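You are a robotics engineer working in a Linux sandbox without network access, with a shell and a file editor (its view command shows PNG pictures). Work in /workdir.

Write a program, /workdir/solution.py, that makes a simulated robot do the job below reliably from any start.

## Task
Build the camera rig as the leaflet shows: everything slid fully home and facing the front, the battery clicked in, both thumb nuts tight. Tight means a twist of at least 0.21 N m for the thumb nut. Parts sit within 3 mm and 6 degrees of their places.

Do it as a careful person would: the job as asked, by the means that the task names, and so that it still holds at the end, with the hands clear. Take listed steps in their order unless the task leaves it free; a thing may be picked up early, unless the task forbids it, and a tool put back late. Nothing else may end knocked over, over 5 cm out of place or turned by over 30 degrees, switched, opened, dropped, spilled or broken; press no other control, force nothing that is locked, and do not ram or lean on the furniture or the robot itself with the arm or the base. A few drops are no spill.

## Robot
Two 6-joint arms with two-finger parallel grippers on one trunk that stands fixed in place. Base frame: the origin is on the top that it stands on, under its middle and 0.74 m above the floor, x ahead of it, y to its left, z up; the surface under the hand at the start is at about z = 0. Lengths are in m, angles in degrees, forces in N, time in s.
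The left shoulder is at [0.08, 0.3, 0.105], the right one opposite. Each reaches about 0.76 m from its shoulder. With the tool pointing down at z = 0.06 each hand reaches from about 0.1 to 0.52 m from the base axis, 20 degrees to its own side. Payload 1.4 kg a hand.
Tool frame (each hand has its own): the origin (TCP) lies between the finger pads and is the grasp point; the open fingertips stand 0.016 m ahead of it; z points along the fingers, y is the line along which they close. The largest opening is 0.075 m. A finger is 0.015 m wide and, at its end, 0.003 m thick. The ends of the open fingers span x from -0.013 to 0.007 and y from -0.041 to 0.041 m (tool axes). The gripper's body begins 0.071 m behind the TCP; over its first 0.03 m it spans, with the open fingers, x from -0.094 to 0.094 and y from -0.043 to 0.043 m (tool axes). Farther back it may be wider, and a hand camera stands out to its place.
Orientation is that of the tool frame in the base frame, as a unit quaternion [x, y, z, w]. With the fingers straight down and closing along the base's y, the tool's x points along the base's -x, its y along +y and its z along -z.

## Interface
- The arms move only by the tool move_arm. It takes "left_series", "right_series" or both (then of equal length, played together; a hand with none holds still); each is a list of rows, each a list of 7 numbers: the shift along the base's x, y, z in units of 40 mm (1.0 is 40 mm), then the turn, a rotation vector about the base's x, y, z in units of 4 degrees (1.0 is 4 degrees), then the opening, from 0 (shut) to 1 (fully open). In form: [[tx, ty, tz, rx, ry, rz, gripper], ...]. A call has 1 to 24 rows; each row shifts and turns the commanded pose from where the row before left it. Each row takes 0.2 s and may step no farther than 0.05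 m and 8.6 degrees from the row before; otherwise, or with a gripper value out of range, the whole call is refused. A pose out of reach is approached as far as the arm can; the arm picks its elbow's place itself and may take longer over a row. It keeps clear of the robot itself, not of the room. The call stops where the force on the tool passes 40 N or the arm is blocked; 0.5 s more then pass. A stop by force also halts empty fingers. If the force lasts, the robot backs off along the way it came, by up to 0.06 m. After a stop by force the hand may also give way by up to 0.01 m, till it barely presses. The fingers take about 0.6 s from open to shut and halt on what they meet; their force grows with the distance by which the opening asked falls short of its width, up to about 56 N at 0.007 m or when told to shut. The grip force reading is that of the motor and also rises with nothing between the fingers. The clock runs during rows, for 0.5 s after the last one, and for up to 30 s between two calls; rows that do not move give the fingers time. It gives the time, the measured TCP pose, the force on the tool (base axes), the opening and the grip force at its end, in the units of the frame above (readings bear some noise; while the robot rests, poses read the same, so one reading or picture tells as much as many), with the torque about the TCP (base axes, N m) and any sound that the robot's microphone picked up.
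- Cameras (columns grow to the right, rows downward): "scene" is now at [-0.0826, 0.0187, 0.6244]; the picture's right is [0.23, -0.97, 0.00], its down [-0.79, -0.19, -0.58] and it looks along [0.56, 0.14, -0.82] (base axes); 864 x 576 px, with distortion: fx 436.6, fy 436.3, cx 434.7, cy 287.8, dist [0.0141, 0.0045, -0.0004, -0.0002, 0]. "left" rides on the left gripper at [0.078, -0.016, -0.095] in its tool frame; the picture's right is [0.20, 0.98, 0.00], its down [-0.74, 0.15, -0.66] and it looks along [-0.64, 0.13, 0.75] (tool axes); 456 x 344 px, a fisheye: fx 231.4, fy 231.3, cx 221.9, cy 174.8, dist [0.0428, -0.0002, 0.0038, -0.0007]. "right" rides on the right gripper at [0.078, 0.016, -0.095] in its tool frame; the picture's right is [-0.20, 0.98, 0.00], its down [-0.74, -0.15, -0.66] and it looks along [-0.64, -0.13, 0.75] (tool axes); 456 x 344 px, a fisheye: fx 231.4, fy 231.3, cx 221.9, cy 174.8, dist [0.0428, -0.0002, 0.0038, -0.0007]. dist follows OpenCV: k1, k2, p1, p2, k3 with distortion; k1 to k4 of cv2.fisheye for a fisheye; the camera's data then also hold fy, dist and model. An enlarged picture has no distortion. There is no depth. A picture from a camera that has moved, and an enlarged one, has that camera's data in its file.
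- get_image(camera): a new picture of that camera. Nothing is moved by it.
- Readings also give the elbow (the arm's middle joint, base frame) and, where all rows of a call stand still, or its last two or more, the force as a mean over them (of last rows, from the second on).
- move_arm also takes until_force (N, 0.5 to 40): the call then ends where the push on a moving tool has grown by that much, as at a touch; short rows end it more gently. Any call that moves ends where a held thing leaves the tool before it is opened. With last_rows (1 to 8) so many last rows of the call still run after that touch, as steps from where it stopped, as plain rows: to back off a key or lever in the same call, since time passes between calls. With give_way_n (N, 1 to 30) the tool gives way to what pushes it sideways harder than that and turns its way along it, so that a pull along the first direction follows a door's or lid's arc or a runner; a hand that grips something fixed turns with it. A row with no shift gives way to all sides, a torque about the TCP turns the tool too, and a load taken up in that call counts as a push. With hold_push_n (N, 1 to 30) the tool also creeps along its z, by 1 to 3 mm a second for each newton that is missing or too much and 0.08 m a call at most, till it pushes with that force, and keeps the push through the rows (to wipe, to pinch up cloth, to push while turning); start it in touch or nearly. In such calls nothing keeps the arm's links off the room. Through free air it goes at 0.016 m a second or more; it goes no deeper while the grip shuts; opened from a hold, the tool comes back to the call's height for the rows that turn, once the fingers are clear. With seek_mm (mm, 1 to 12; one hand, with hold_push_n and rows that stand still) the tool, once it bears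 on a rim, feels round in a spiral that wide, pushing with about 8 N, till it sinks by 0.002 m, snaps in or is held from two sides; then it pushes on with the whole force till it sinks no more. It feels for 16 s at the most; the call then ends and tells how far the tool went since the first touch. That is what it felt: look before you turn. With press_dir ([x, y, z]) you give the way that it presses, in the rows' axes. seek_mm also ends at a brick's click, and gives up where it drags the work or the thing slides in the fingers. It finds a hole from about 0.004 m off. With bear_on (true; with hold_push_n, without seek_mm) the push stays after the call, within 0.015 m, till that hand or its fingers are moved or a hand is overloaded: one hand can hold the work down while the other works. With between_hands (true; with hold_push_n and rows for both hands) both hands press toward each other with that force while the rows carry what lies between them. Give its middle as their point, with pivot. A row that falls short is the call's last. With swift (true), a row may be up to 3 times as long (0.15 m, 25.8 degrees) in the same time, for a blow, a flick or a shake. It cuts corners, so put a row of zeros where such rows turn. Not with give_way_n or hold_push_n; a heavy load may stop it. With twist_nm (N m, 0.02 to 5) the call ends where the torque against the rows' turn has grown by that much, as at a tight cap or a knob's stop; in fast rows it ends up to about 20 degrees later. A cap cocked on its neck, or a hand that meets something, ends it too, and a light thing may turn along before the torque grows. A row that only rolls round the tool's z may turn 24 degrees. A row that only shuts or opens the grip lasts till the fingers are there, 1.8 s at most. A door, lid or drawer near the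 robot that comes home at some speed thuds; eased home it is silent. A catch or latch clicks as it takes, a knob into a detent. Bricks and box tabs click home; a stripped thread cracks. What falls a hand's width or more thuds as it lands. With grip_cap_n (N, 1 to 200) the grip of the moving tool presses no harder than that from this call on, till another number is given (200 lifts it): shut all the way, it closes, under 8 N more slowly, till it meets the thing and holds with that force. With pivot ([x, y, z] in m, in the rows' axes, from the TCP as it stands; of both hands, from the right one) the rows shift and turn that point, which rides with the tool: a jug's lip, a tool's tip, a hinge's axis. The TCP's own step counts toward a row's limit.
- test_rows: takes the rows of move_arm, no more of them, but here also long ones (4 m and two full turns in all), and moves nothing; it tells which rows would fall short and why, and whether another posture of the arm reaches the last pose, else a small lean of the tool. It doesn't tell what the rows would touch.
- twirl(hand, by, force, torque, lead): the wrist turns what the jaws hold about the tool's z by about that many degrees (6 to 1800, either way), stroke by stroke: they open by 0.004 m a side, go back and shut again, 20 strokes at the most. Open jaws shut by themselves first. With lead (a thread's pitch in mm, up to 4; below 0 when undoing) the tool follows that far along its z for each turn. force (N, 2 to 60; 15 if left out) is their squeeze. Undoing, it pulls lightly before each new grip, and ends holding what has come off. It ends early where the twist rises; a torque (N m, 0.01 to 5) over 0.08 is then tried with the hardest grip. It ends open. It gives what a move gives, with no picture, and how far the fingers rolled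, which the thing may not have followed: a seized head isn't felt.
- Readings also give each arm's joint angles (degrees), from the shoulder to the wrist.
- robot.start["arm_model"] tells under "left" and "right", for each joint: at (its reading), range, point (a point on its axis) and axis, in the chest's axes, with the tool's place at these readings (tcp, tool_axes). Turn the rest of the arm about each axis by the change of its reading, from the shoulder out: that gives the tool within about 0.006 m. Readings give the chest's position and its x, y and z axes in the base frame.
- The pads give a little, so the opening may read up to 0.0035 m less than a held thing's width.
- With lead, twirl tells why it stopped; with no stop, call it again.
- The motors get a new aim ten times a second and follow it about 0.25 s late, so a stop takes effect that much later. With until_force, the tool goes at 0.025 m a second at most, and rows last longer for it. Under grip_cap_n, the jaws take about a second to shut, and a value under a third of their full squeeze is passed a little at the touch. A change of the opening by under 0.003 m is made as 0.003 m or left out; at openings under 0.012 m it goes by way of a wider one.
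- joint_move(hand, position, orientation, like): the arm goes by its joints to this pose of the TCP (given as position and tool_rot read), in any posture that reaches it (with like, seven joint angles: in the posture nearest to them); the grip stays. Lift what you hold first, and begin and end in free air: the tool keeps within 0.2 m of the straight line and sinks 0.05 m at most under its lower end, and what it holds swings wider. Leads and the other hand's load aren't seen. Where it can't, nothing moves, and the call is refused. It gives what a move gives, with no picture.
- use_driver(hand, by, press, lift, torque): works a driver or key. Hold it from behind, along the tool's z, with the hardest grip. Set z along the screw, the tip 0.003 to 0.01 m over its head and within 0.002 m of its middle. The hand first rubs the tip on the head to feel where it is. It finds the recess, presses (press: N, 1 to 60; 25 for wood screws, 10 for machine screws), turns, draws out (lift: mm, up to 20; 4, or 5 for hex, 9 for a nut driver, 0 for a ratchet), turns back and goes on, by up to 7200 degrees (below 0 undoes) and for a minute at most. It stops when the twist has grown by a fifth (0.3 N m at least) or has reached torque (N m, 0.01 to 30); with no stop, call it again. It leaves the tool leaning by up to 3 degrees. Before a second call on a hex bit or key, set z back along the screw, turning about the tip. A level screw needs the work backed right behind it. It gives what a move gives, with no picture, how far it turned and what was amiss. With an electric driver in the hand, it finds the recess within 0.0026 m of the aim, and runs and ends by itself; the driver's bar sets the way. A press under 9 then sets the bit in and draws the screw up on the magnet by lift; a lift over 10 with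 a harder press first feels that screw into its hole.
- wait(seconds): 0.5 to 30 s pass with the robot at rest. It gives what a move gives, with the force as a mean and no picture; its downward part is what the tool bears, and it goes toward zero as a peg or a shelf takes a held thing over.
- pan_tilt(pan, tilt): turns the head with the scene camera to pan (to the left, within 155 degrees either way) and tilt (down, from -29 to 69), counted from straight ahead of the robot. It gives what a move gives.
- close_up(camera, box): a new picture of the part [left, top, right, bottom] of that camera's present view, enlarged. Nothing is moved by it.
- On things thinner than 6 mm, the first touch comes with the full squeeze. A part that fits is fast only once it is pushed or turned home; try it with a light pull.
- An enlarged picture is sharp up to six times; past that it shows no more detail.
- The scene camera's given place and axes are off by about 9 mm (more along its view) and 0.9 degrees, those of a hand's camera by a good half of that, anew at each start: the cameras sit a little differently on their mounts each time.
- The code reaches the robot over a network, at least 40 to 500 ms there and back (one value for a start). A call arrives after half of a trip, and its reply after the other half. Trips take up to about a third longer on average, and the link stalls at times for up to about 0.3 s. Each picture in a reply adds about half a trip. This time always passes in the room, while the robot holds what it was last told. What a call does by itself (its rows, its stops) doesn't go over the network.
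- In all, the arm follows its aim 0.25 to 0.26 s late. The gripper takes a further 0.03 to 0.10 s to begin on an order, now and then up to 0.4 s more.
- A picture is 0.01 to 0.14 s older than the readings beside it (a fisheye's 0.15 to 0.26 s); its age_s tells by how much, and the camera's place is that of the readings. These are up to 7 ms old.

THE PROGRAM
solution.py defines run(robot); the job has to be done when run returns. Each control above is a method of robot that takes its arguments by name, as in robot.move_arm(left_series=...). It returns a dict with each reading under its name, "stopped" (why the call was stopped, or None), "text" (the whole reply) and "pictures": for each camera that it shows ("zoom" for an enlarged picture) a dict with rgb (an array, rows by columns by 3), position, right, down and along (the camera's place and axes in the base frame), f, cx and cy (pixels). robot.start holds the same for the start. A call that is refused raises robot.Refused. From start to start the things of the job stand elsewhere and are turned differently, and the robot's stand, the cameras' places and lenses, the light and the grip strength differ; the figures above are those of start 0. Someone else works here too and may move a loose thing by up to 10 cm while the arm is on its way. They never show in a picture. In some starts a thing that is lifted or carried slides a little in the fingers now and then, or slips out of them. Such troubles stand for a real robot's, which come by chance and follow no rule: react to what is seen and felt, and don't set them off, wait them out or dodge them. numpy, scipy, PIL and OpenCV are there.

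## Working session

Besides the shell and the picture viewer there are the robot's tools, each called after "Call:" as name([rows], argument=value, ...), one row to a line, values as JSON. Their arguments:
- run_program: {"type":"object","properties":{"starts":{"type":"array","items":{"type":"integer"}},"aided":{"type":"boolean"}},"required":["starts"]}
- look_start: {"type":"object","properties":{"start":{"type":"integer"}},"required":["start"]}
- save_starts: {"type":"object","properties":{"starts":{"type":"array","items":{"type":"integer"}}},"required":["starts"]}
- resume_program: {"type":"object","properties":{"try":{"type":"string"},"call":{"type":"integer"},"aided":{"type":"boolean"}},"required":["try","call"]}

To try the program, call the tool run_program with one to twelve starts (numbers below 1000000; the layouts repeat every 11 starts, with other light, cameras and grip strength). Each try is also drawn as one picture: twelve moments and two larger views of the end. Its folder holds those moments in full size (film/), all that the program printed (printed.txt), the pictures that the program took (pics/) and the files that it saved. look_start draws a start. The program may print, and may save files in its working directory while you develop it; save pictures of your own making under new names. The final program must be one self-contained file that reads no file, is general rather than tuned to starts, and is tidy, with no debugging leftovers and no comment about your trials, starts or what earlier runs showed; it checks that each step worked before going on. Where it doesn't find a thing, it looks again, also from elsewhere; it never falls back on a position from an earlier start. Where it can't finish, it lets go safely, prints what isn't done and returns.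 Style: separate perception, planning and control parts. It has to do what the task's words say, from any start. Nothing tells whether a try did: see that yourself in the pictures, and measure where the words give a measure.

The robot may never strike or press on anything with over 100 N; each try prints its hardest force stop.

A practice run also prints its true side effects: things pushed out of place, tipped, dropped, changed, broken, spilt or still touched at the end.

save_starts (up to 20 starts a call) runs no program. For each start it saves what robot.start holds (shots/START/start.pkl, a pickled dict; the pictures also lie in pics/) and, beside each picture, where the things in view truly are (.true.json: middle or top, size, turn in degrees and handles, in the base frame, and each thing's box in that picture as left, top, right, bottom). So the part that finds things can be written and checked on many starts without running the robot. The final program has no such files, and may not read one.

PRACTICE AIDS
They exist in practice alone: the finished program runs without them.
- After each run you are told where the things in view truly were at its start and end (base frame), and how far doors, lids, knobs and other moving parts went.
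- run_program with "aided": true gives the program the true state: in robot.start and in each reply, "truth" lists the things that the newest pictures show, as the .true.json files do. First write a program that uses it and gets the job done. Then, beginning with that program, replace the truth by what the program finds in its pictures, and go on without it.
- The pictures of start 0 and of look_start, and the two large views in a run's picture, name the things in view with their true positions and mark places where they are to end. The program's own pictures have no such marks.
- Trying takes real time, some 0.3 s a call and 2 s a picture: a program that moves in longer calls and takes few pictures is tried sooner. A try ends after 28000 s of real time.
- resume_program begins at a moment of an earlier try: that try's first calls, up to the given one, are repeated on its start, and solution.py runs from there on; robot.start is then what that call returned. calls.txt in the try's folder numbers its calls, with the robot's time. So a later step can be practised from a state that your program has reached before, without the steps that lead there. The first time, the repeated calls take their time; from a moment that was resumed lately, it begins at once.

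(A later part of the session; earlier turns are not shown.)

```bash
cd /workdir && cat src/h_grasps.py | head -420
```

```text
# =====================================================================================
# Planning: grasps, and the way from where a thing lies to where it belongs
# =====================================================================================

class Pinch(NamedTuple):
    """Two opposite spots of a thing (mm): their middle, their line and distance, and how far the tips pass them.

    For a thin thing that lies flat, `down` points to the table, which the tips skim however they lean.
    """
    centre: tuple
    axis: np.ndarray
    width: float
    cost: float = 0.0
    over: float = 7.0
    soft: bool = False
    down: np.ndarray = None

    def contact(self):
        """The middle of the pinch in the tool's axes."""
        return np.array([1.75 - 0.45 * self.over, 0, 16 - self.over]) * MM

    def opening(self):
        return min(WIDEST, (self.width + 24) * MM)

    def tool(self, angle, side):
        y, centre = side * self.axis, np.array(self.centre) * MM
        z = rot(self.axis * angle * DEG) @ unit(np.cross(self.axis, Z if abs(self.axis[2]) < 0.9 else X))
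        T = pose(centre, np.column_stack([np.cross(y, z), y, z])) @ pose(-self.contact())
        if self.down is None:
            return T
        return pose((self.over * MM - ((apply(T, FINGERS[0].corners) - centre) @ self.down).max()) * self.down) @ T

    def tools(self, step):
        found = np.array([self.tool(angle, side) for angle in range(0, 360, step) for side in SIDES])
        return found if self.down is None else found[found[:, :3, 2] @ self.down > 0.4]


def all_round(axis, *pinches):
    """The same pinches of round spots from the other sides."""
    return [pinch._replace(axis=rot(axis * angle * DEG) @ pinch.axis) for pinch in pinches for angle in range(15, 180, 15)]


class Grasp(NamedTuple):
    """The tool's pose in a thing's axes. A skewed grasp does not meet the thing's faces squarely."""
    tool: np.ndarray
    pinch: Pinch
    cost: float
    skewed: bool = False

    def pads(self):
        return self.tool @ pose(self.pinch.contact())

    def width(self):
        return self.pinch.width * MM

    def fills(self, opening):
        """Whether fingers that are shut to this opening have the thing between them."""
        give = 0.55 * self.width() if self.pinch.soft else min(8 * MM, 0.7 * self.width())
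        return self.width() - give < opening < self.width() + 5 * MM


HAND_VIEW = unit(np.array([-0.6, 0, 0.8]))


def spins(axis, centre, count):
    centre = pose(np.array(centre) * MM)
    return np.array([centre @ turn(axis, 2 * math.pi * i / count) @ inv(centre) for i in range(count)])


def finger_points(opening, step=3 * MM):
    return np.vstack([finger.skin(step).reshape(-1, 3) + side * opening / 2 * Y for side, finger in zip(SIDES, FINGERS)])


def above_table(hand, tools):
    """Whether a hand may be clear of the table in some poses."""
    outline = np.vstack([finger_points(0.03, 0.02), PALMS[hand].corners])
    return (tools[..., 2, :3] @ outline.T).min(-1) + tools[..., 2, 3] > 0


class Handling:
    """How one kind of thing is taken: its mass, its squeeze, its symmetries, and how it may be put down.

    The spare pinches are for a thing that has tumbled or is hard to reach.
    """

    def __init__(self, kind, mass, squeeze, pinches, spares, symmetries=np.eye(4)[None], rests=(np.eye(3),)):
        self.kind, self.model, self.mass, self.squeeze = kind, MODELS[kind], mass, squeeze
        self.pinches, self.spares, self.symmetries, self.rests = pinches, spares, symmetries, rests
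        self.round = unit(rotvec(symmetries[1, :3, :3])) if len(symmetries) > 2 else np.zeros(3)
        self._square = None

    def clears(self, T, points, gap):
        points = apply(T, points)
        points = points[self.model.box_distance(points) < gap * MM]
        return not len(points) or self.model.distance(points).min() > gap * MM

    def admits(self, pinch):
        """A test whether only the pads touch the thing in a grasp, and nothing does on the way in."""
        closed, opened = finger_points((pinch.width + 3) * MM), finger_points(pinch.opening())
        opened = np.vstack([opened - back * Z for back in (0, 0.012, 0.025)])
        palms = np.vstack([palm.skin(14 * MM) for palm in PALMS.values()]).reshape(-1, 3)
        return lambda square, T: self.clears(square, closed, 0.7) and self.clears(T, opened, 2) and self.clears(T, palms, 6)

    def foreshortening(self, T):
        """The cost of the hand's camera seeing a round thing end on."""
        return 12 * max(0.0, abs(self.round @ T[:3, :3] @ HAND_VIEW) - 0.6)

    def square_grasps(self):
        if self._square is None:
            self._square = []
            for pinch in self.pinches:
                admits, tools = self.admits(pinch), pinch.tools(5 if len(self.pinches) == 1 else 10)
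                self._square += [Grasp(T, pinch, pinch.cost + pinch.soft * self.foreshortening(T)) for T in tools if admits(T, T)]
        return self._square

    def awkward_grasps(self, arms, T, random):
        """Some skewed, in-between and spare grasps that reach the thing at this pose."""
        found, skews = [], (0,) if self.round.any() else (0, -8, 8, -16, 16, -24, 24)
        for pinch in self.pinches + self.spares:
            admits, squares = self.admits(pinch), pinch.tools(5)
            for skew in skews:
                middle = pose(np.array(pinch.centre) * MM)
                tools = middle @ turn(T[2, :3], skew * DEG) @ inv(middle) @ squares
                placed = T @ self.symmetries[:, None] @ tools
                fits = np.any([above_table(arm.hand, placed) & (arm.posture_for(placed, True)[1] > 2.5 * DEG) for arm in arms], (0, 1))
                found += [(Grasp(tool, pinch, pinch.cost + abs(skew) / 12, abs(skew) > 10 or pinch.over < 0), square, admits)
                          for tool, square in zip(tools[fits], squares[fits])]
        found.sort(key=lambda option: option[0].cost + 3 * random.uniform())
        return list(itertools.islice((grasp for grasp, square, admits in found if admits(square, grasp.tool)), 700))


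LYING = rot(90 * DEG * X)
HANDLINGS = {handling.kind: handling for handling in (
    Handling("camera", 0.23, 56,
             [Pinch((0, -15, 39.5), X, 44.2, over=5), Pinch((0, -32, 39.5), X, 40, 4.0, 4),
              *[Pinch((side * 38, 16, 60), Y, 40, 1.0, 5) for side in SIDES]],
             [*all_round(Y, Pinch((0, -15, 39.5), X, 44.2, 1.0, 5)),
              *[Pinch((side * 40, 16, z), Y, 40, 1.2, 5) for side in SIDES for z in (20, 40)]]),
    Handling("battery", 0.03, 40,
             [Pinch((0, 0, 37.5), X, 34, over=3), Pinch((0, 0, 37), Y, 16, 0.5, 4), Pinch((0, 0, 21), X, 34, 0.3, 3)],
             [Pinch((0, 0, 21.5), Z, 43, 0.5, 3), Pinch((0, 0, 21), Y, 16, 0.7, 4), Pinch((0, 0, 6), X, 34, 0.5, 3)],
             spins(Z, (0, 0, 0), 2), (np.eye(3), LYING)),
    Handling("hood", 0.03, 40,
             [Pinch((0, 0, 25), X, 56), Pinch((0, 0, 38), X, 56, 0.4, 5), Pinch((0, 0, 12), X, 56, 0.4, 5),
              Pinch((0, 0, 25), Z, 50, 0.2), *[Pinch((side * 26, 0, 38), Y, 30, 1.0, 4) for side in SIDES]],
             [Pinch((0, 0, 48), Y, 30, 1.0, 4), *[Pinch((0, side * 8, 25), X, 56, 0.6, 3) for side in SIDES],
              *[Pinch((0, side * 8, 25), Z, 50, 0.8, 3) for side in SIDES]],
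             spins(Y, (0, 0, 25), 2)),
    Handling("grip", 0.05, 56,
             [Pinch((0, 0, 48), X, 29, 0, 9), Pinch((0, 0, 65), X, 29, 0.1, 9), Pinch((0, 0, 89), X, 29, 0.5, 6)],
             [Pinch((0, 0, 15), X, 29, 0.8, 6), Pinch((0, 0, 48), X, 29, 0.5, 4),
              *[Pinch((0, 0, 88), X, 29, 2 - 0.4 * over, over) for over in (2, -1, -4, -7)]],
             spins(Z, (0, 0, 0), 24)),
    Handling("bar", 0.15, 56,
             [Pinch((0, 11, 7.5), Y, 32, over=1.5), *[Pinch((side * 45, -16, 7.5), X, 31, 0.3, 1.5) for side in SIDES]],
             [Pinch((0, 11, 6), Z, 12, 0.5, 5), Pinch((0, 11, 4), Y, 32, 0.5, 3),
              *[Pinch((side * 45, -16, 4), X, 31, 0.8, 3) for side in SIDES]]),
    Handling("nut", 0.03, 56, [Pinch((0, 0, 11), X, 28.4, over=4)],
             [Pinch((0, 0, 2.5), X, 17, 0.5, 2), Pinch((0, 0, 8.5), X, 28.4, 0.5, 2)], spins(Z, (0, 0, 0), 24)),
    Handling("light", 0.06, 56,
             [Pinch((0, 0, 45), X, 58, 0.2), Pinch((0, 0, 30), X, 58), Pinch((0, 4.3, 52), Y, 18.3, 1.0),
              *[Pinch((side * 25, 0, 48), Y, 27, 1.0, 3) for side in SIDES]],
             [*[Pinch((side * 25, 0, z), Y, 27, 1.0, 3) for side in SIDES for z in (24, 36)],
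              *[Pinch((side * 22, 4.3, 37.8), Z, 43.6, 1.0, 3) for side in SIDES], Pinch((0, 1.7, 11.5), X, 22, 1.5, 2)]),
    Handling("microphone", 0.05, 56,
             [Pinch((0, 6.4, 34), X, 27, over=6), Pinch((0, -15, 34), X, 18.2, 0.4, 6),
              Pinch((0, 27, 34), X, 20.4, 0.6, 6), Pinch((0, -31, 34), X, 18.2, 0.8, 6)],
             all_round(Y, Pinch((0, -17, 34), X, 18.2, 0.6, 4), Pinch((0, 29, 34), X, 20.4, 0.8, 4),
                       Pinch((0, -33, 34), X, 18.2, 1.0, 4))),
    Handling("filter", 0.01, 30,
             [Pinch((0, 0, 54), X, 26, over=4), Pinch((0, 0, 53), Y, 4.2, 0.2, 3)],
             [Pinch((0, 0, z), axis, width, 0.5, 0.2, down=side * Y)
              for side in SIDES for z, axis, width in ((25, X, 50), (52, X, 26), (29, Z, 58))],
             spins(Z, (0, 0, 0), 2), ()),
    Handling("windshield", 0.005, 20, [Pinch((0, -2, 15.5), X, 31, over=10, soft=True)], [], spins(Y, (0, 0, 15.5), 24)))}


class Joint(NamedTuple):
    """Where a thing belongs on its host (mm), the way that it goes in, and how far from there it first meets it.

    Its tips have to find the host, it takes the forces (N), and the last stretch needs a latch pressed or a thread turned.
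    """
    name: str
    kind: str
    host: str
    seat: tuple
    way: np.ndarray
    travel: float
    tips: tuple
    forces: tuple
    shoe: bool = False
    last_stretch: float = 0.0

    def at(self, short, above=0.0):
        """The thing's pose on its host when it is so far (m) short of its seat."""
        return pose(np.array(self.seat) * MM - short * self.way + above * Z)

    def entry(self, gap):
        travel = self.travel * MM
        return self.at(travel, gap) if self.shoe else self.at(travel + gap)

    def symmetry_toward(self, T):
        """The symmetry that turns a thing with this pose on its host the nearest to its seat."""
        symmetries = HANDLINGS[self.kind].symmetries
        return symmetries[np.trace(T @ symmetries, axis1=1, axis2=2).argmax()]


FOOT = ((0, 0, 0),)
LIGHTLY, FIRMLY = (2.5, 3.5, 4), (3, 6, 9)
JOINTS = (
    Joint("camera", "camera", "stand", (0, -11, 40), Y, 46, ((0, 16, 0),), FIRMLY, shoe=True),
    Joint("battery", "battery", "camera", (27.8, 16, 42), -Z, 27.5, ((-12, 0, 0), (12, 0, 0)), FIRMLY, last_stretch=10),
    Joint("hood", "hood", "camera", (0, -37, 14.5), Y, 16.5, ((0, 14.5, 25),), FIRMLY),
    Joint("left grip", "grip", "stand", (-105, 5, 40), -Z, 124, FOOT, FIRMLY),
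    Joint("right grip", "grip", "stand", (105, 5, 40), -Z, 124, FOOT, FIRMLY),
    Joint("top bar", "bar", "stand", (0, -6, 135), -Z, 29, ((-105, 11, 0), (105, 11, 0)), FIRMLY),
    Joint("left nut", "nut", "stand", (-105, 5, 147), -Z, 17, FOOT, LIGHTLY, last_stretch=7),
    Joint("right nut", "nut", "stand", (105, 5, 147), -Z, 17, FOOT, LIGHTLY, last_stretch=7),
    Joint("light", "light", "bar", (-45, 10.1, 12), Y, 25, ((0, 1.7, 0),), LIGHTLY, shoe=True),
    Joint("microphone", "microphone", "bar", (45, 6.0, 12), Y, 25, ((0, 5.8, 0),), LIGHTLY, shoe=True),
    Joint("filter", "filter", "light", (0, -7.2, 20.3), -Z, 39, ((-18, 0, 0), (18, 0, 0)), LIGHTLY),
    Joint("windshield", "windshield", "microphone", (0, -28, 18.5), Y, 40, ((0, 26, 15.5),), LIGHTLY))


def rest(kind, rotation=None):
    """A thing's pose on the table at the origin, with its middle above that."""
    model, T = MODELS[kind], pose(rotation=rotation)
    corners = apply(T, model.corners)
    lowest = min([apply(T, block.corners)[:, 2].min() for block in model.blocks]
                 + [apply(T, [drum.start, drum.end])[:, 2].min() - drum.radius * np.linalg.norm(np.cross(T[2, :3], drum.axis))
                    for drum in model.drums])
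    return shift(*(-(corners.min(0) + corners.max(0))[:2] / 2), -lowest) @ T


def lift_of(arm, kind, T):
    """The shift that takes a thing off the table: far out it also comes nearer, beside an arm's mount it leaves that."""
    for mount in MOUNTS:
        if mount.box_distance(apply(T, MODELS[kind].corners)).min() < 0.01:
            return 0.025 * Z + 0.03 * unit((T[:3, 3] - mount.centre) * [1, 1, 0])
    out = (T[:3, 3] - arm.kinematics.base) * [1, 1, 0]
    far = 0.0 if kind == "filter" else np.clip((np.linalg.norm(out) - 0.5) / 0.1, 0, 1)
    return (0.03 - 0.015 * far) * Z - 0.02 * far * unit(out)


def comfort(arm, tools):
    """The cost of a series of tool poses (first axis), by the room to the joints' ends and to a locked wrist."""
    q, room = arm.posture_for(tools, rough=True)
    room, locked = room.min(0), np.maximum(0, np.abs(q[..., 4]).max(0) / (25 * DEG) - 2)
    return np.where(room > 2.5 * DEG, 2 * np.maximum(0, 1 - room / (14 * DEG)) ** 2 + locked ** 2, np.inf)


def crowding(gap):
    return 2 * max(0.0, 1 - gap / (10 * MM)) ** 2 if gap > 1.5 * MM else np.inf


class Sites:
    """The costs of some grasps of a thing, for one arm, at some places. Room is checked only on demand."""

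    def __init__(self, transfer, arm, paths, way=None):
        """The thing passes the poses of a path and is let go or taken at the last; without a way it is on the table."""
        self.transfer, self.arm, self.paths = transfer, arm, paths
        self.obstacles = transfer.world.obstacles_when_parked(arm, transfer.ignored)
        variants = transfer.variants
        self.costs = np.full((len(paths),) + variants.shape[:2], np.inf, np.float32)
        self.checked = np.zeros(self.costs.shape, bool)
        upright, above = None, None
        for i, path in enumerate(paths):
            if upright is None or not np.allclose(upright, path[-1, 2]):
                upright, above = path[-1, 2], np.nonzero(above_table(arm.hand, path[-1] @ variants))
            tools = path[[0, -1], None] @ variants[above]
            aside = np.arccos(np.clip(tools[-1, :, :3, 2] @ (-Z if way is None else way), -1, 1))
            self.costs[i][above] = comfort(arm, tools) + transfer.base[above[0]] + aside ** 2 * (0.6 if way is None else 1.0)
        if way is not None:
            self.costs[:, [grasp.skewed for grasp in transfer.grasps]] = np.inf
        self.best = self.costs.min(2)

    def check(self, place, grasp):
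        """Makes the cost of the cheapest variant a true one; tells whether it already was."""
        index = place, grasp, self.costs[place, grasp].argmin()
        if self.checked[index]:
            return True
        width, tools = self.transfer.grasps[grasp].width(), self.paths[place] @ self.transfer.variants[index[1:]]
        backing = np.array([tools[-1] @ shift(z=-back) for back in (0, 0.015, 0.03)])
        gap = FAR
        for poses, opening in ((backing, min(width + 12 * MM, WIDEST)), (tools, width)):
            q, room = self.arm.posture_for(poses)
            if gap < MM or room.min() < DEG:
                gap = 0.0
            else:
                gap = min(gap, Space(self.arm, self.obstacles, self.transfer.world.wall, opening).clearance(q, 12 * MM).min())
        self.costs[index] += crowding(gap)
        self.checked[index], self.best[place, grasp] = True, self.costs[place, grasp].min()
        return False

    def symmetry(self, place, grasp):
        return self.transfer.handling.symmetries[self.costs[place, grasp].argmin()]

    def hold(self, place, grasp):
        return Hold(self.arm, self.transfer.grasps[grasp], self.symmetry(place, grasp))

    def sound(self, count):
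        """Up to so many grasps, spread over all costs, that truly fit at the first place."""
        found = np.flatnonzero(np.isfinite(self.best[0]))
        found = found[np.argsort(self.best[0, found])][::len(found) // (8 * count) + 1]
        for grasp in found:
            while np.isfinite(self.best[0, grasp]) and not self.check(0, grasp):
                pass
        return sorted(found[np.isfinite(self.best[0, found])], key=lambda grasp: self.best[0, grasp])[:count]


class Hold(NamedTuple):
    """An arm's grasp on one of a thing's symmetries."""
    arm: Arm
    grasp: Grasp
    symmetry: np.ndarray

    def tool(self):
        return self.symmetry @ self.grasp.tool


class Leg(NamedTuple):
    """One carry. The thing is picked and brought to a goal, where the other hand may take it, or else to its seat."""
    body: Body
    cost: float
    pick: Hold
    goal: np.ndarray = None
    taker: Hold = None
    seat_symmetry: np.ndarray = None


class Transfer:
    """Finds the cheapest way to carry a thing: put down and taken anew up to twice, or passed from hand to hand."""

    REGRASP, PASS = 2.0, 4.0

    def __init__(self, world, body, grasps=None, awkward=False, ignored=(), shunned=None):
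        self.world, self.body, self.handling, self.ignored = world, body, HANDLINGS[body.kind], [body, *ignored]
        self.grasps, self.random = grasps or self.handling.square_grasps(), np.random.default_rng(world.setbacks)
        if awkward:
            self.grasps = self.grasps + self.handling.awkward_grasps(world.arms, body.pose(), self.random)
        self.base = np.array([grasp.cost for grasp in self.grasps])
        self.base += min(body.setbacks, 3) * 0.4 * self.random.uniform(size=len(self.grasps))
        self.variants = self.handling.symmetries[None] @ np.array([grasp.tool for grasp in self.grasps])[:, None]
        self.picks, self.stages, self.shunned = self.on_table([body.pose()]), [], shunned

    def on_table(self, poses):
        return [Sites(self, arm, np.array([[pose(lift_of(arm, self.body.kind, T)) @ T, T] for T in poses]))
                for arm in self.world.arms]

    def at_seat(self, joint, host):
        shorts = np.linspace(joint.travel, joint.last_stretch, 2 + int(joint.travel / 25)) * MM
        path = host.pose() @ np.array([joint.entry(0.01)] + [joint.at(short) for short in shorts])
        return [Sites(self, arm, path[None], host.pose()[:3, :3] @ joint.way) for arm in self.world.arms]

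    def free_spots(self):
        """Some places among the things where there is room to put one down."""
        world = self.world
        known = ConvexHull(world.on_table).equations
        grid = np.array([(x, y, 0.02) for x in np.arange(-0.2, 0.7, 0.025) for y in np.arange(-0.8, 0.8, 0.025)])
        grid = grid[(grid[:, :2] @ known[:, :2].T + known[:, 2]).max(1) < 0.02]
        gaps = [other.model.box_distance(apply(inv(other.pose()), grid)) for other in world.bodies if other is not self.body]
        gaps.append(np.linalg.norm(grid, axis=1) - 0.06)
        if self.shunned is not None:
            gaps.append(np.linalg.norm(grid - self.shunned, axis=1) - 0.15)
        gaps = np.min(gaps, axis=0) - self.body.model.radius
        reaches = np.array([np.linalg.norm(grid - arm.kinematics.base, axis=1) for arm in world.arms])
        spots = []
        for stretch in (*np.abs(reaches - 0.32), np.abs(reaches.max(0) - 0.3)):
            worth = np.where((gaps > 0.012) & (reaches.min(0) > 0.17), np.minimum(gaps, 0.07) - 0.4 * stretch, -np.inf)
            for _ in range(3):
                if np.isfinite(worth.max()):
                    spots.append(grid[worth.argmax()])
                    worth[np.linalg.norm(grid - spots[-1], axis=1) < 0.08] = -np.inf
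        return np.unique(np.array(spots).reshape(-1, 3), axis=0)

    def add_stages(self, rests):
        poses = []
        for rotation in rests:
            T = rest(self.body.kind, rotation)
            yaws = range(0, 1 if abs(T[2, :3] @ self.handling.round) > 0.9 else 360, 15)
            poses += [flat_pose(x, y, yaw * DEG) @ T for x, y, _ in self.free_spots() for yaw in yaws]
        self.stages = self.on_table(poses) if poses else []

    def cheapest(self, ends, stops):
        """The cost and the sites of the best chain by the costs as they stand."""
        onward, resting = [np.array([sites.best.min(0) for sites in ends])], []
        middle = np.array([sites.best for sites in self.stages]) if stops else None
        for _ in range(stops):
            resting.append(middle + onward[-1][:, None])
            onward.append((middle + resting[-1].min((0, 2))[:, None]).min(1) + self.REGRASP)
        totals = np.array([sites.best[0] for sites in self.picks]) + np.array(onward)
        count, arm, grasp = np.unravel_index(totals.argmin(), totals.shape)
        chain = [(self.picks[arm], 0, grasp)]
        for costs in resting[:count][::-1]:
            place = (middle[arm, :, grasp] + costs.min((0, 2))).argmin()
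            chain.append((self.stages[arm], place, grasp))
            arm, grasp = np.unravel_index(costs[:, place].argmin(), costs[:, place].shape)
            chain.append((self.stages[arm], place, grasp))
        return totals.min(), chain + [(ends[arm], ends[arm].best[:, grasp].argmin(), grasp)]

    def search(self, ends, stops):
        for _ in range(1500):
            cost, chain = self.cheapest(ends, stops)
            if not np.isfinite(cost):
                break
            if all([sites.check(place, grasp) for sites, place, grasp in chain]):
                (pick, _, grasp), (sites, place, _) = chain[:2]
                leg = Leg(self.body, cost, pick.hold(0, grasp))
                if sites in self.stages:
                    return leg._replace(goal=sites.paths[place, -1] @ sites.symmetry(place, grasp))
                return leg._replace(seat_symmetry=sites.symmetry(place, grasp))
        return None

    def least(self, ends):
        """The cost of the cheapest single site."""
        while True:
            sites = min(ends, key=lambda sites: sites.best.min())
            place, grasp = np.unravel_index(sites.best.argmin(), sites.best.shape)
```

```bash
cd /workdir && cat src/h_grasps.py | tail -n +421; cat src/i_control.py
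```

```text
            if not np.isfinite(sites.best[place, grasp]) or sites.check(place, grasp):
                return sites.best[place, grasp]

    def from_hand_to_hand(self, seats):
        options = []
        for pick, seat in zip(self.picks, seats[::-1]):
            symmetries = self.handling.symmetries[::len(self.handling.symmetries) // 8 + 1]
            options += [(pick.best[0, first] + seat.best[0, second] + self.PASS, pick.hold(0, first),
                         Hold(seat.arm, self.grasps[second], symmetry), seat.symmetry(0, second))
                        for first, second, symmetry in itertools.product(pick.sound(80), seat.sound(25), symmetries)]
        for cost, giver, taker, seat_symmetry in sorted(options, key=lambda option: option[0]):
            goal = meeting_place(self.world, self.body, giver, taker, self.random) if hands_agree(giver, taker) else None
            if goal is not None:
                return Leg(self.body, cost, giver, goal, taker, seat_symmetry)
        return None

    def to_seat(self, joint, host):
        seats = self.at_seat(joint, host)
        leg, bound = self.search(seats, 0), self.least(self.picks) + self.least(seats)
        if np.isfinite(bound) and (leg is None or leg.cost > bound + self.REGRASP + 0.5):
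            self.add_stages(self.handling.rests)
            leg = self.search(seats, 2 if self.stages else 0)
        if np.isfinite(bound) and leg is None:
            leg = self.from_hand_to_hand(seats)
        if np.isfinite(bound) and leg is None:
            self.add_stages(resting_turns(self.body.kind)[:4])
            leg = self.search(seats, 2 if self.stages else 0)
        return leg

    def aside(self):
        self.add_stages(self.handling.rests)
        return self.search(self.stages, 0) if self.stages else None


PASSING_ROOM = 8 * MM


def hands_agree(giver, taker):
    """Whether one hand can come up to a thing and the other leave it without meeting."""
    between_tools = inv(giver.grasp.tool) @ taker.tool()
    if between_tools[2, 2] > 0.5:
        return False
    for holder, comer, T in ((giver, taker, between_tools), (taker, giver, inv(between_tools))):
        opening = min(comer.grasp.width() + PASSING_ROOM, WIDEST)
        points = np.vstack([finger_points(opening, 5 * MM), PALMS[comer.arm.hand].skin(14 * MM).reshape(-1, 3)])
        for back, gap in ((0, 3.5 * MM), (0.025, 8 * MM), (0.05, 0.018)):
            for model, local in holder.arm.hand_pieces(holder.grasp.width()):
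                if distance_field(model, local)(apply(T, points - back * Z), gap).min() < gap:
                    return False
    return True


def meeting_place(world, body, giver, taker, random):
    """A pose in free air at which both hands can hold a thing."""
    places = np.tile(np.eye(4), (5000, 1, 1))
    places[:, :3, :3] = Rotation.from_quat(random.normal(size=(len(places), 4))).as_matrix()
    places[:, :3, 3] = random.uniform((0.15, -0.2, 0.15), (0.45, 0.2, 0.4), (len(places), 3))
    backing = np.array([shift(z=-back) for back in (0, 0.05)])[:, None]
    tools = [places @ giver.grasp.tool @ backing, places @ taker.tool() @ backing]
    costs = comfort(giver.arm, tools[0]) + comfort(taker.arm, tools[1]) + places[:, 2, 3]
    for i in np.argsort(costs)[:min(25, (costs < 1.5).sum())]:
        postures = [hold.arm.posture_for(poses[:, i])[0] for hold, poses in zip((giver, taker), tools)]
        gaps = []
        for hold, q, other, other_q in zip((giver, taker), postures, (taker, giver), postures[::-1]):
            model, local = other.arm.link_piece(other_q[0])
            obstacles = world.things([body]) + [(model, other.arm.true_tool(other_q[0]) @ local)]
            gaps.append(Space(hold.arm, obstacles, world.wall, WIDEST).clearance(q).min())
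        if min(gaps) > 0.035:
            return places[i]
    return None


def plan_leg(world, body, joint, host):
    """The next carry toward fitting a thing; it may be that of another thing which is in the way."""
    tight, transfer = 3.0, Transfer(world, body)
    leg = transfer.to_seat(joint, host) if transfer.least(transfer.picks) < tight else None
    if leg is not None:
        return leg
    transfer = Transfer(world, body, awkward=True)
    cost = transfer.least(transfer.picks)
    if cost > tight:
        others = [other for other in world.loose() if other is not body]
        for other in sorted(others, key=lambda other: np.linalg.norm(other.centre() - body.centre()))[:3]:
            freed = Transfer(world, body, transfer.grasps, ignored=[other])
            if freed.least(freed.picks) + 1 < cost:
                leg = Transfer(world, other, awkward=True, shunned=body.centre()).aside()
                if leg is not None:
                    return leg
    return transfer.to_seat(joint, host)


def plan_regrasp(world, body, joint, host):
    """A hold on a thing that is on its host but not yet home."""
    transfer = Transfer(world, body)
    seats = transfer.at_seat(joint, host)
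    if not np.isfinite(transfer.least(seats)):
        return None
    sites = min(seats, key=lambda sites: sites.best.min())
    return sites.hold(0, sites.best[0].argmin())


def plan_set_down(world, arm, any_way):
    """A pose on the table, upright or in any way, to which an arm can bring its load as it holds it now."""
    body = arm.load
    transfer = Transfer(world, body, [body.grasp._replace(tool=inv(body.local))])
    if body.kind == "filter" and not any_way:
        transfer.stages = transfer.on_table([world.the("holder").pose() @ IN_HOLDER])
    else:
        transfer.add_stages(resting_turns(body.kind) if any_way else transfer.handling.rests)
    sites = [sites for sites in transfer.stages if sites.arm is arm]
    if not sites or not np.isfinite(transfer.least(sites)):
        return None
    place = sites[0].best[:, 0].argmin()
    return sites[0].paths[place, -1] @ sites[0].symmetry(place, 0)


FINGERTIP = np.array([1.75, 0, 16]) * MM


def plan_press(world, body, point, onward):
    """An arm, the turn of its tool and a way near straight down, for the shut fingers to press on a point.

    The arm is to yield the least, and the push is to lean a little onward, where the thing is backed.
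    """
    turns = [rot(rot(Z * toward * DEG) @ Y * lean * DEG) @ rot(Z * roll * DEG) @ rot(math.pi * Y)
             for lean in np.arange(0, 50, 2.5) for toward in range(0, 360 if lean else 1, 15) for roll in range(0, 360, 15)]
    tools = np.array([pose(point, rotation) @ pose(-FINGERTIP) for rotation in turns])
    paths = np.array([shift(z=-0.012) @ tools, shift(z=0.012) @ tools])
    options = []
    for arm, slant in itertools.product(world.arms, (0.0, 0.06, 0.12)):
        q = arm.posture_for(tools)[0]
        way = 0.07 * onward + slant * unit((point - arm.kinematics.base) * [1, 1, 0]) - Z
        joints, axes, _ = arm.kinematics.chain(q + arm.links.bends(q))
        gives = 40 * np.cross(axes, point - joints) @ way / Kinematics.STIFFNESS
        gaps = np.linalg.norm((arm.kinematics.tool(q + gives) - arm.kinematics.tool(q))[:, :3, 3], axis=1)
        excess = np.maximum(0, np.maximum(q + gives - arm.kinematics.high, arm.kinematics.low - q - gives)).max(1)
        costs = 0.2 * comfort(arm, paths) + gaps / 0.03 + np.abs(gives[:, 3:]).sum(1) / (30 * DEG) + excess / (2 * DEG) + 15 * slant
        space = Space(arm, world.obstacles_when_parked(arm, [body]), world.wall, 0.0)
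        order = np.argsort(costs)[:np.isfinite(costs).sum()]
        free = (i for i in order if space.clearance(q[i:i + 1] + [0, DEG, 0, 0, 0, 0], 0.01)[0] > 5 * MM)
        options += [(costs[i], arm, tools[i, :3, :3], way) for i in itertools.islice(free, 1)]
    return min(options, key=lambda option: option[0])[1:] if options else None


STROKE_OPENING = 0.046


def plan_stroke(world, nut, axis):
    """An arm, a grasp, and the falling angles about an axis of the longest good stroke round a nut."""
    angles = -np.arange(0, 720, 6) * DEG
    turns = np.array([axis @ turn(Z, angle) for angle in angles[:60]])
    options = []
    for arm in world.arms:
        space = Space(arm, world.obstacles_when_parked(arm, [nut]), world.wall, STROKE_OPENING)
        for grasp in HANDLINGS["nut"].square_grasps():
            lean = math.acos(np.clip(-grasp.tool[2, 2], -1, 1)) / DEG
            if lean > 70 or grasp.tool[0, 1] < 0:
                continue
            q, room = arm.posture_for(np.array([turns, shift(z=-8 * MM) @ turns]) @ grasp.tool)
            fits = (room.min(0) > 6 * DEG) & (np.abs(q[0, :, 4]) < 65 * DEG)
            if fits.any():
                fits[fits] = space.clearance(q[1, fits], 0.01) > 2 * MM
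            runs, count = ndimage.label(np.tile(fits, 2))
            run = max((np.flatnonzero(runs == i + 1) for i in range(count)), key=len, default=[])
            run = run[max(0, len(run) - 26) // 2:][:26]
            if len(run) > 4:
                options.append((6 * len(run) - 1.5 * lean, arm, grasp, angles[run]))
    return max(options, key=lambda option: option[0])[1:] if options else None


# =====================================================================================
# Control: moving a soft arm with friction in its joints
# =====================================================================================

class Trouble(Exception):
    """A step did not work; it may be tried anew."""


class Driver:
    """Moves one arm. Postures are those that the joints should read; the commands lie beyond them.

    A small filter learns how far the robot's own aim lies from the reckoned one, the sag and the friction.
    """

    FRICTION = np.array([0.25, 0.45, 0.55, 0.43, 0.4, 0.38]) * DEG
    SCATTER = np.array([0.12, 0.18, 0.18, 0.18, 0.12, 0.14]) * DEG
    AIM_DOUBT = np.diag(np.concatenate([spread_of(2.5, 0.5), np.zeros(12)]) ** 2)
    ROWS = 24

    def __init__(self, world, arm):
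        self.world, self.robot, self.arm, self.kinematics = world, world.robot, arm, arm.kinematics
        self.command, self.opening, self.squeeze = arm.q.copy(), WIDEST, None
        self.lean, self.sag, self.friction = np.zeros(6), np.zeros(6), self.FRICTION.copy()
        self.doubt = self.AIM_DOUBT + np.diag(np.concatenate([np.zeros(6), self.SCATTER, 0.2 * self.FRICTION]) ** 2)
        self.force, self.moment, self.heard = np.zeros(3), np.zeros(3), ""

    def waypoints(self, commands):
        """Commanded postures, with more between those that are too far apart for one row."""
        found = [self.command]
        for q in np.clip(commands, self.kinematics.low + 0.3 * DEG, self.kinematics.high - 0.3 * DEG):
            distance, angle = pose_gap(*self.kinematics.tool(np.array([found[-1], q])))
            found += list(np.linspace(found[-1], q, int(max(distance / 0.045, angle / (7.5 * DEG))) + 2)[1:])
        return found[1:]

    def rows(self, commands):
        tools = self.kinematics.tool(np.array([self.command, *commands]))
        return np.array([[*(T[:3, 3] - before[:3, 3]) / 0.04, *rotvec(T[:3, :3] @ before[:3, :3].T) / (4 * DEG),
                          self.opening / WIDEST] for before, T in zip(tools, tools[1:])]).tolist()

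    def has_lost_load(self, look):
        """Fingers that are shut feel whether their load is there; where they only cradle it, that takes a look."""
        load = self.arm.load
        if load is None or not load.grasp.fills(self.arm.width):
            return load is not None
        return look and self.opening > 0 and not self.world.look_at(self.arm.camera, load).good

    def send(self, commands, **options):
        """Plays commanded postures. It goes on after a stop for a lost load if the load is still there."""
        hand = self.arm.hand
        while commands:
            commands = self.waypoints(commands)
            played, commands = commands[:self.ROWS], commands[self.ROWS:]
            reply = self.robot.move_arm(**{hand + "_series": self.rows(played)}, **options)
            self.world.read(reply)
            self.command, stop = played[-1], reply["stopped"] or ""
            self.force, self.moment = np.array(reply[hand + "_contact_force"]), np.array(reply[hand + "_ft_torque"])
            self.heard += "".join(line for line in reply["text"].split("\n") if line.startswith("heard"))
            alarm = re.search(r"row (\d+).*left the tool", stop)
            if stop or "out of reach" in reply["text"]:
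                self.command = self.arm.q.copy()
                self.doubt += 2 * self.AIM_DOUBT
                if alarm:
                    commands = played[int(alarm[1]):] + commands
                elif stop or commands:
                    self.lean = np.zeros(6)
                    raise Trouble(f"the {hand} arm was stopped: {stop or 'out of reach'}")
            if self.has_lost_load(bool(alarm)):
                raise Trouble(f"the {self.arm.load.kind} has slipped")

    def give(self, q, force, point):
        """How far the commands must lie beyond a posture for the hand to exert a force at a point of the tool."""
        q = q + self.arm.links.bends(q)
        lever = self.kinematics.tool(q)[:3, :3] @ point
        return self.kinematics.jacobian(q).T @ np.concatenate([force, np.cross(lever, force)]) / Kinematics.STIFFNESS

    def bearing(self, q):
        """The part of the command that carries the load."""
        load = self.arm.load
        if load is None:
            return self.sag
        return self.sag + self.give(q, 9.81 * HANDLINGS[load.kind].mass * Z, apply(load.local, load.model.centre))

    def commands(self, postures):
        found, before = [], self.arm.q
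        for q in postures:
            self.lean = np.clip(self.lean + (q - before) / (0.15 * DEG), -1, 1)
            found.append(q + self.lean * self.friction + self.bearing(q))
            before = q
        return found

    def learn(self, start):
        """Takes in where the joints have come to rest in free air."""
        q, axes = self.arm.q, np.eye(6)
        axes[3:, 3:] = self.kinematics.tool(q)[:3, :3]
        slopes = np.hstack([np.linalg.solve(self.kinematics.jacobian(q), axes), np.eye(6), np.diag(self.lean)])
        sliding = (np.abs(self.lean) > 0.99) & (np.abs(q - start) > 0.1 * DEG)
        noise = np.diag(np.where(sliding, self.SCATTER, self.friction) ** 2)
        miss = self.command - self.lean * self.friction - self.bearing(q) - q
        if miss @ np.linalg.solve(slopes @ self.doubt @ slopes.T + noise, miss) > 40:
            self.doubt += self.AIM_DOUBT
        gain = self.doubt @ slopes.T @ np.linalg.inv(slopes @ self.doubt @ slopes.T + noise)
        step = gain @ miss
        self.doubt -= gain @ slopes @ self.doubt
        self.command = self.command - slopes[:, :6] @ step[:6]
        self.sag, self.friction = self.sag + step[6:12], self.friction + step[12:]

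    def forget(self, travel):
        """The sag that was learnt in one place holds less in the next."""
        keep = np.ones(18)
        keep[6:12] = math.exp(-travel / 0.12 - 0.05)
        self.sag = self.sag * keep[6:12]
        self.doubt = self.doubt * np.outer(keep, keep) + np.diag((1 - keep ** 2) * np.tile(1.3 * self.SCATTER, 3) ** 2)

    def follow(self, postures, free=True):
        """Passes through postures, one a row; free tells that nothing is touched at the end."""
        start = self.arm.q
        if free:
            self.forget(stride(start, postures[-1]))
        commands = self.commands(postures)
        self.send(commands + commands[-1:])
        distance, angle = pose_gap(*self.kinematics.tool(np.array([postures[-1], self.arm.q])))
        if free and (distance > 0.025 or angle > 7 * DEG):
            self.doubt += 4 * self.AIM_DOUBT
            self.retreat(np.array([start, *postures]))
            raise Trouble(f"the {self.arm.hand} arm has met something")
        if free:
            self.learn(start)

    def retreat(self, way):
        """Takes the force off and goes back a little along a way on which the arm was held up."""
        way = way[stride(way, self.arm.q).argmin()::-1]
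        self.relax()
        self.follow(list(way[:1 + np.cumprod(stride(way, way[0]) < 0.04).sum()]), free=False)

    def home_in(self, goal, onward, miss, tolerance, attempts=8):
        """Comes up to a posture till miss() is small, each joint from the side that it will go on from."""
        run_up = np.where(onward < goal, -1, 1) * np.maximum(np.abs(onward - goal), 0.3 * DEG)
        for attempt in range(attempts):
            self.follow([goal - share * run_up for share in (0.7, 1, 1, 0.6, 0.3, 0.1, 0)], free=False)
            self.sag = self.sag + (0.8 if attempt < 2 else 0.55) * np.clip(goal - self.arm.q, -DEG, DEG)
            if miss() < tolerance * (1 + 0.1 * attempt):
                break

    def carry_on(self, changes):
        """Shifts the present command by some changes of posture, one a row."""
        commands = list(self.command + changes)
        self.send(commands + commands[-1:])

    def press(self, postures, force, point, ramp=2):
        """Passes through postures while the hand exerts a force (base axes) at a point of the tool."""
        postures = [postures[0]] * (ramp - 1) + list(postures)
        commands = [command + min(1, (i + 1) / ramp) * self.give(q, force, point)
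                    for i, (q, command) in enumerate(zip(postures, self.commands(postures)))]
        self.send(commands + commands[-1:])

    def bear_down(self, force, point):
        """Builds up a strong force for a moment. The arm yields so far under it that the call may be stopped."""
        q = self.arm.q
        give, easy = self.give(q, force, point), q + self.bearing(q)
        gentle = min(0.7, 0.08 / pose_gap(*self.kinematics.tool(np.array([q, q + give])))[0])
        try:
            self.send([easy + share * give for share in (*np.linspace(0, gentle, 5)[1:], gentle, 1, 1, gentle, gentle / 2, 0, 0)])
        except Trouble:
            self.relax()

    def relax(self, rows=2):
        """Takes the force off where the hand stands."""
        self.lean = np.zeros(6)
        easy = self.arm.q + self.bearing(self.arm.q)
        self.send([*np.linspace(self.command, easy, rows)[1:], easy])

    def posture(self, T):
        q, room = self.arm.posture_for(T)
        if np.min(room) < 0:
            raise Trouble(f"a pose is out of the {self.arm.hand} arm's reach")
        return q

    def first_free(self, tools):
        """The posture for the first of some tool poses that is within reach and has room, or else for the last."""
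        q, room = self.arm.posture_for(np.array(tools))
        fitting = np.flatnonzero((room > 2 * DEG) & (self.space().clearance(q) > 5 * MM))
        return q[fitting[0]] if len(fitting) else self.posture(tools[-1])

    def postures_near(self, tools):
        """Postures for tool poses, kept within the joints' ranges."""
        q = self.arm.posture_for(np.array(tools))[0]
        return list(np.clip(q, self.kinematics.low + DEG, self.kinematics.high - DEG))

    def line(self, goal, step=8 * MM):
        """Postures along the straight way to a true tool pose."""
        start = self.arm.tool.pose()
        distance, angle = pose_gap(start, goal)
        count = int(max(distance, 0.15 * angle) / step) + 1
        return self.posture(np.array([blend(start, goal, (i + 1) / count) for i in range(count)]))

    def glide(self, goal, step=8 * MM, free=True):
        self.follow(self.line(goal, step), free)

    def withdraw(self, offset):
        """Shifts the hand (base axes); where a joint is at its end, the hand leans instead."""
        postures, start = [self.arm.q], self.kinematics.tool(self.arm.q)
        for share in np.linspace(0, 1, int(np.linalg.norm(offset) / (6 * MM)) + 2)[1:]:
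            postures.append(self.kinematics.nearest(pose(share * offset) @ start, postures[-1]))
        self.follow(postures[1:], free=False)

    def space(self):
        load = self.arm.load
        return Space(self.arm, self.world.obstacles(self.arm), self.world.wall,
                     self.opening if load is None else self.arm.width, None if load is None else (load.model, load.local))

    def way_to(self, goal, demands):
        """A way to a posture that keeps the first gap and height of some that it can."""
        space = self.space()
        demands = demands or [(0.025, 0.11)] * (self.arm.load is None) + [(0.025, 0.0), (0.01, 0.0)]
        return next(filter(None, (Router(space, self.arm.q, goal, *demand).find() for demand in demands)), None)

    def travel(self, goal, demands=()):
        """Goes through free space to a posture, the slower the nearer it is to something."""
        space, way = self.space(), self.way_to(goal, demands)
        if way is None:
            raise Trouble(f"there is no free way for the {self.arm.hand} arm")
        postures = []
        for a, b in zip(way, way[1:]):
            fine = between(a, b, 4 * MM)
            along = stride(a, fine)
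            pace = np.clip(4 * MM + 0.7 * space.clearance(fine), 6 * MM, 0.04)
            pace[[0, -1]] = np.minimum(pace[[0, -1]], 0.01)
            pace = np.sqrt((pace ** 2 + 0.012 * np.abs(along[:, None] - along)).min(1))
            times = np.concatenate([[0], np.cumsum(np.diff(along) / pace[1:])])
            shares = np.interp(np.linspace(0, times[-1], int(times[-1]) + 2)[1:], times, np.linspace(0, 1, len(fine)))
            postures += list(a + shares[:, None] * (b - a))
        self.follow(postures)

    def shut(self, squeeze):
        options = {} if squeeze == self.squeeze else {"grip_cap_n": squeeze}
        self.opening, self.squeeze = 0.0, squeeze
        self.send([self.command] * 3, **options)

    def close_to(self, width):
        """Closes the fingers to a width and no farther. They make no small steps, so they open again for each try."""
        asked, self.squeeze = width - 0.4 * MM, None
        for _ in range(6):
            self.opening = width + 7 * MM
            self.send([self.command] * 2, grip_cap_n=200)
            self.opening = asked
            self.send([self.command] * 3)
            if abs(self.arm.width - width) < 0.22 * MM:
                break
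            asked -= np.clip(0.6 * (self.arm.width - width), -0.25 * MM, 0.25 * MM)

    def open(self, opening):
        self.opening = min(opening, WIDEST)
        self.follow([self.arm.q] * 3, free=False)

    def park(self, demands=()):
        """Folds the arm away to its own side."""
        postures = np.array([self.arm.folded(swing) for swing in (110, 125, 95, 140)])
        if stride(postures, self.arm.q).min() > 0.03:
            self.travel(postures[self.space().clearance(postures).argmax()], demands)


class Drivers(dict):
    """The drivers of both arms."""

    def __init__(self, world):
        super().__init__({arm: Driver(world, arm) for arm in world.arms})

    def use(self, arm):
        """An arm's driver, once the other arm is out of its way."""
        for other, driver in self.items():
            if other is not arm:
                driver.park()
        return self[arm]
```

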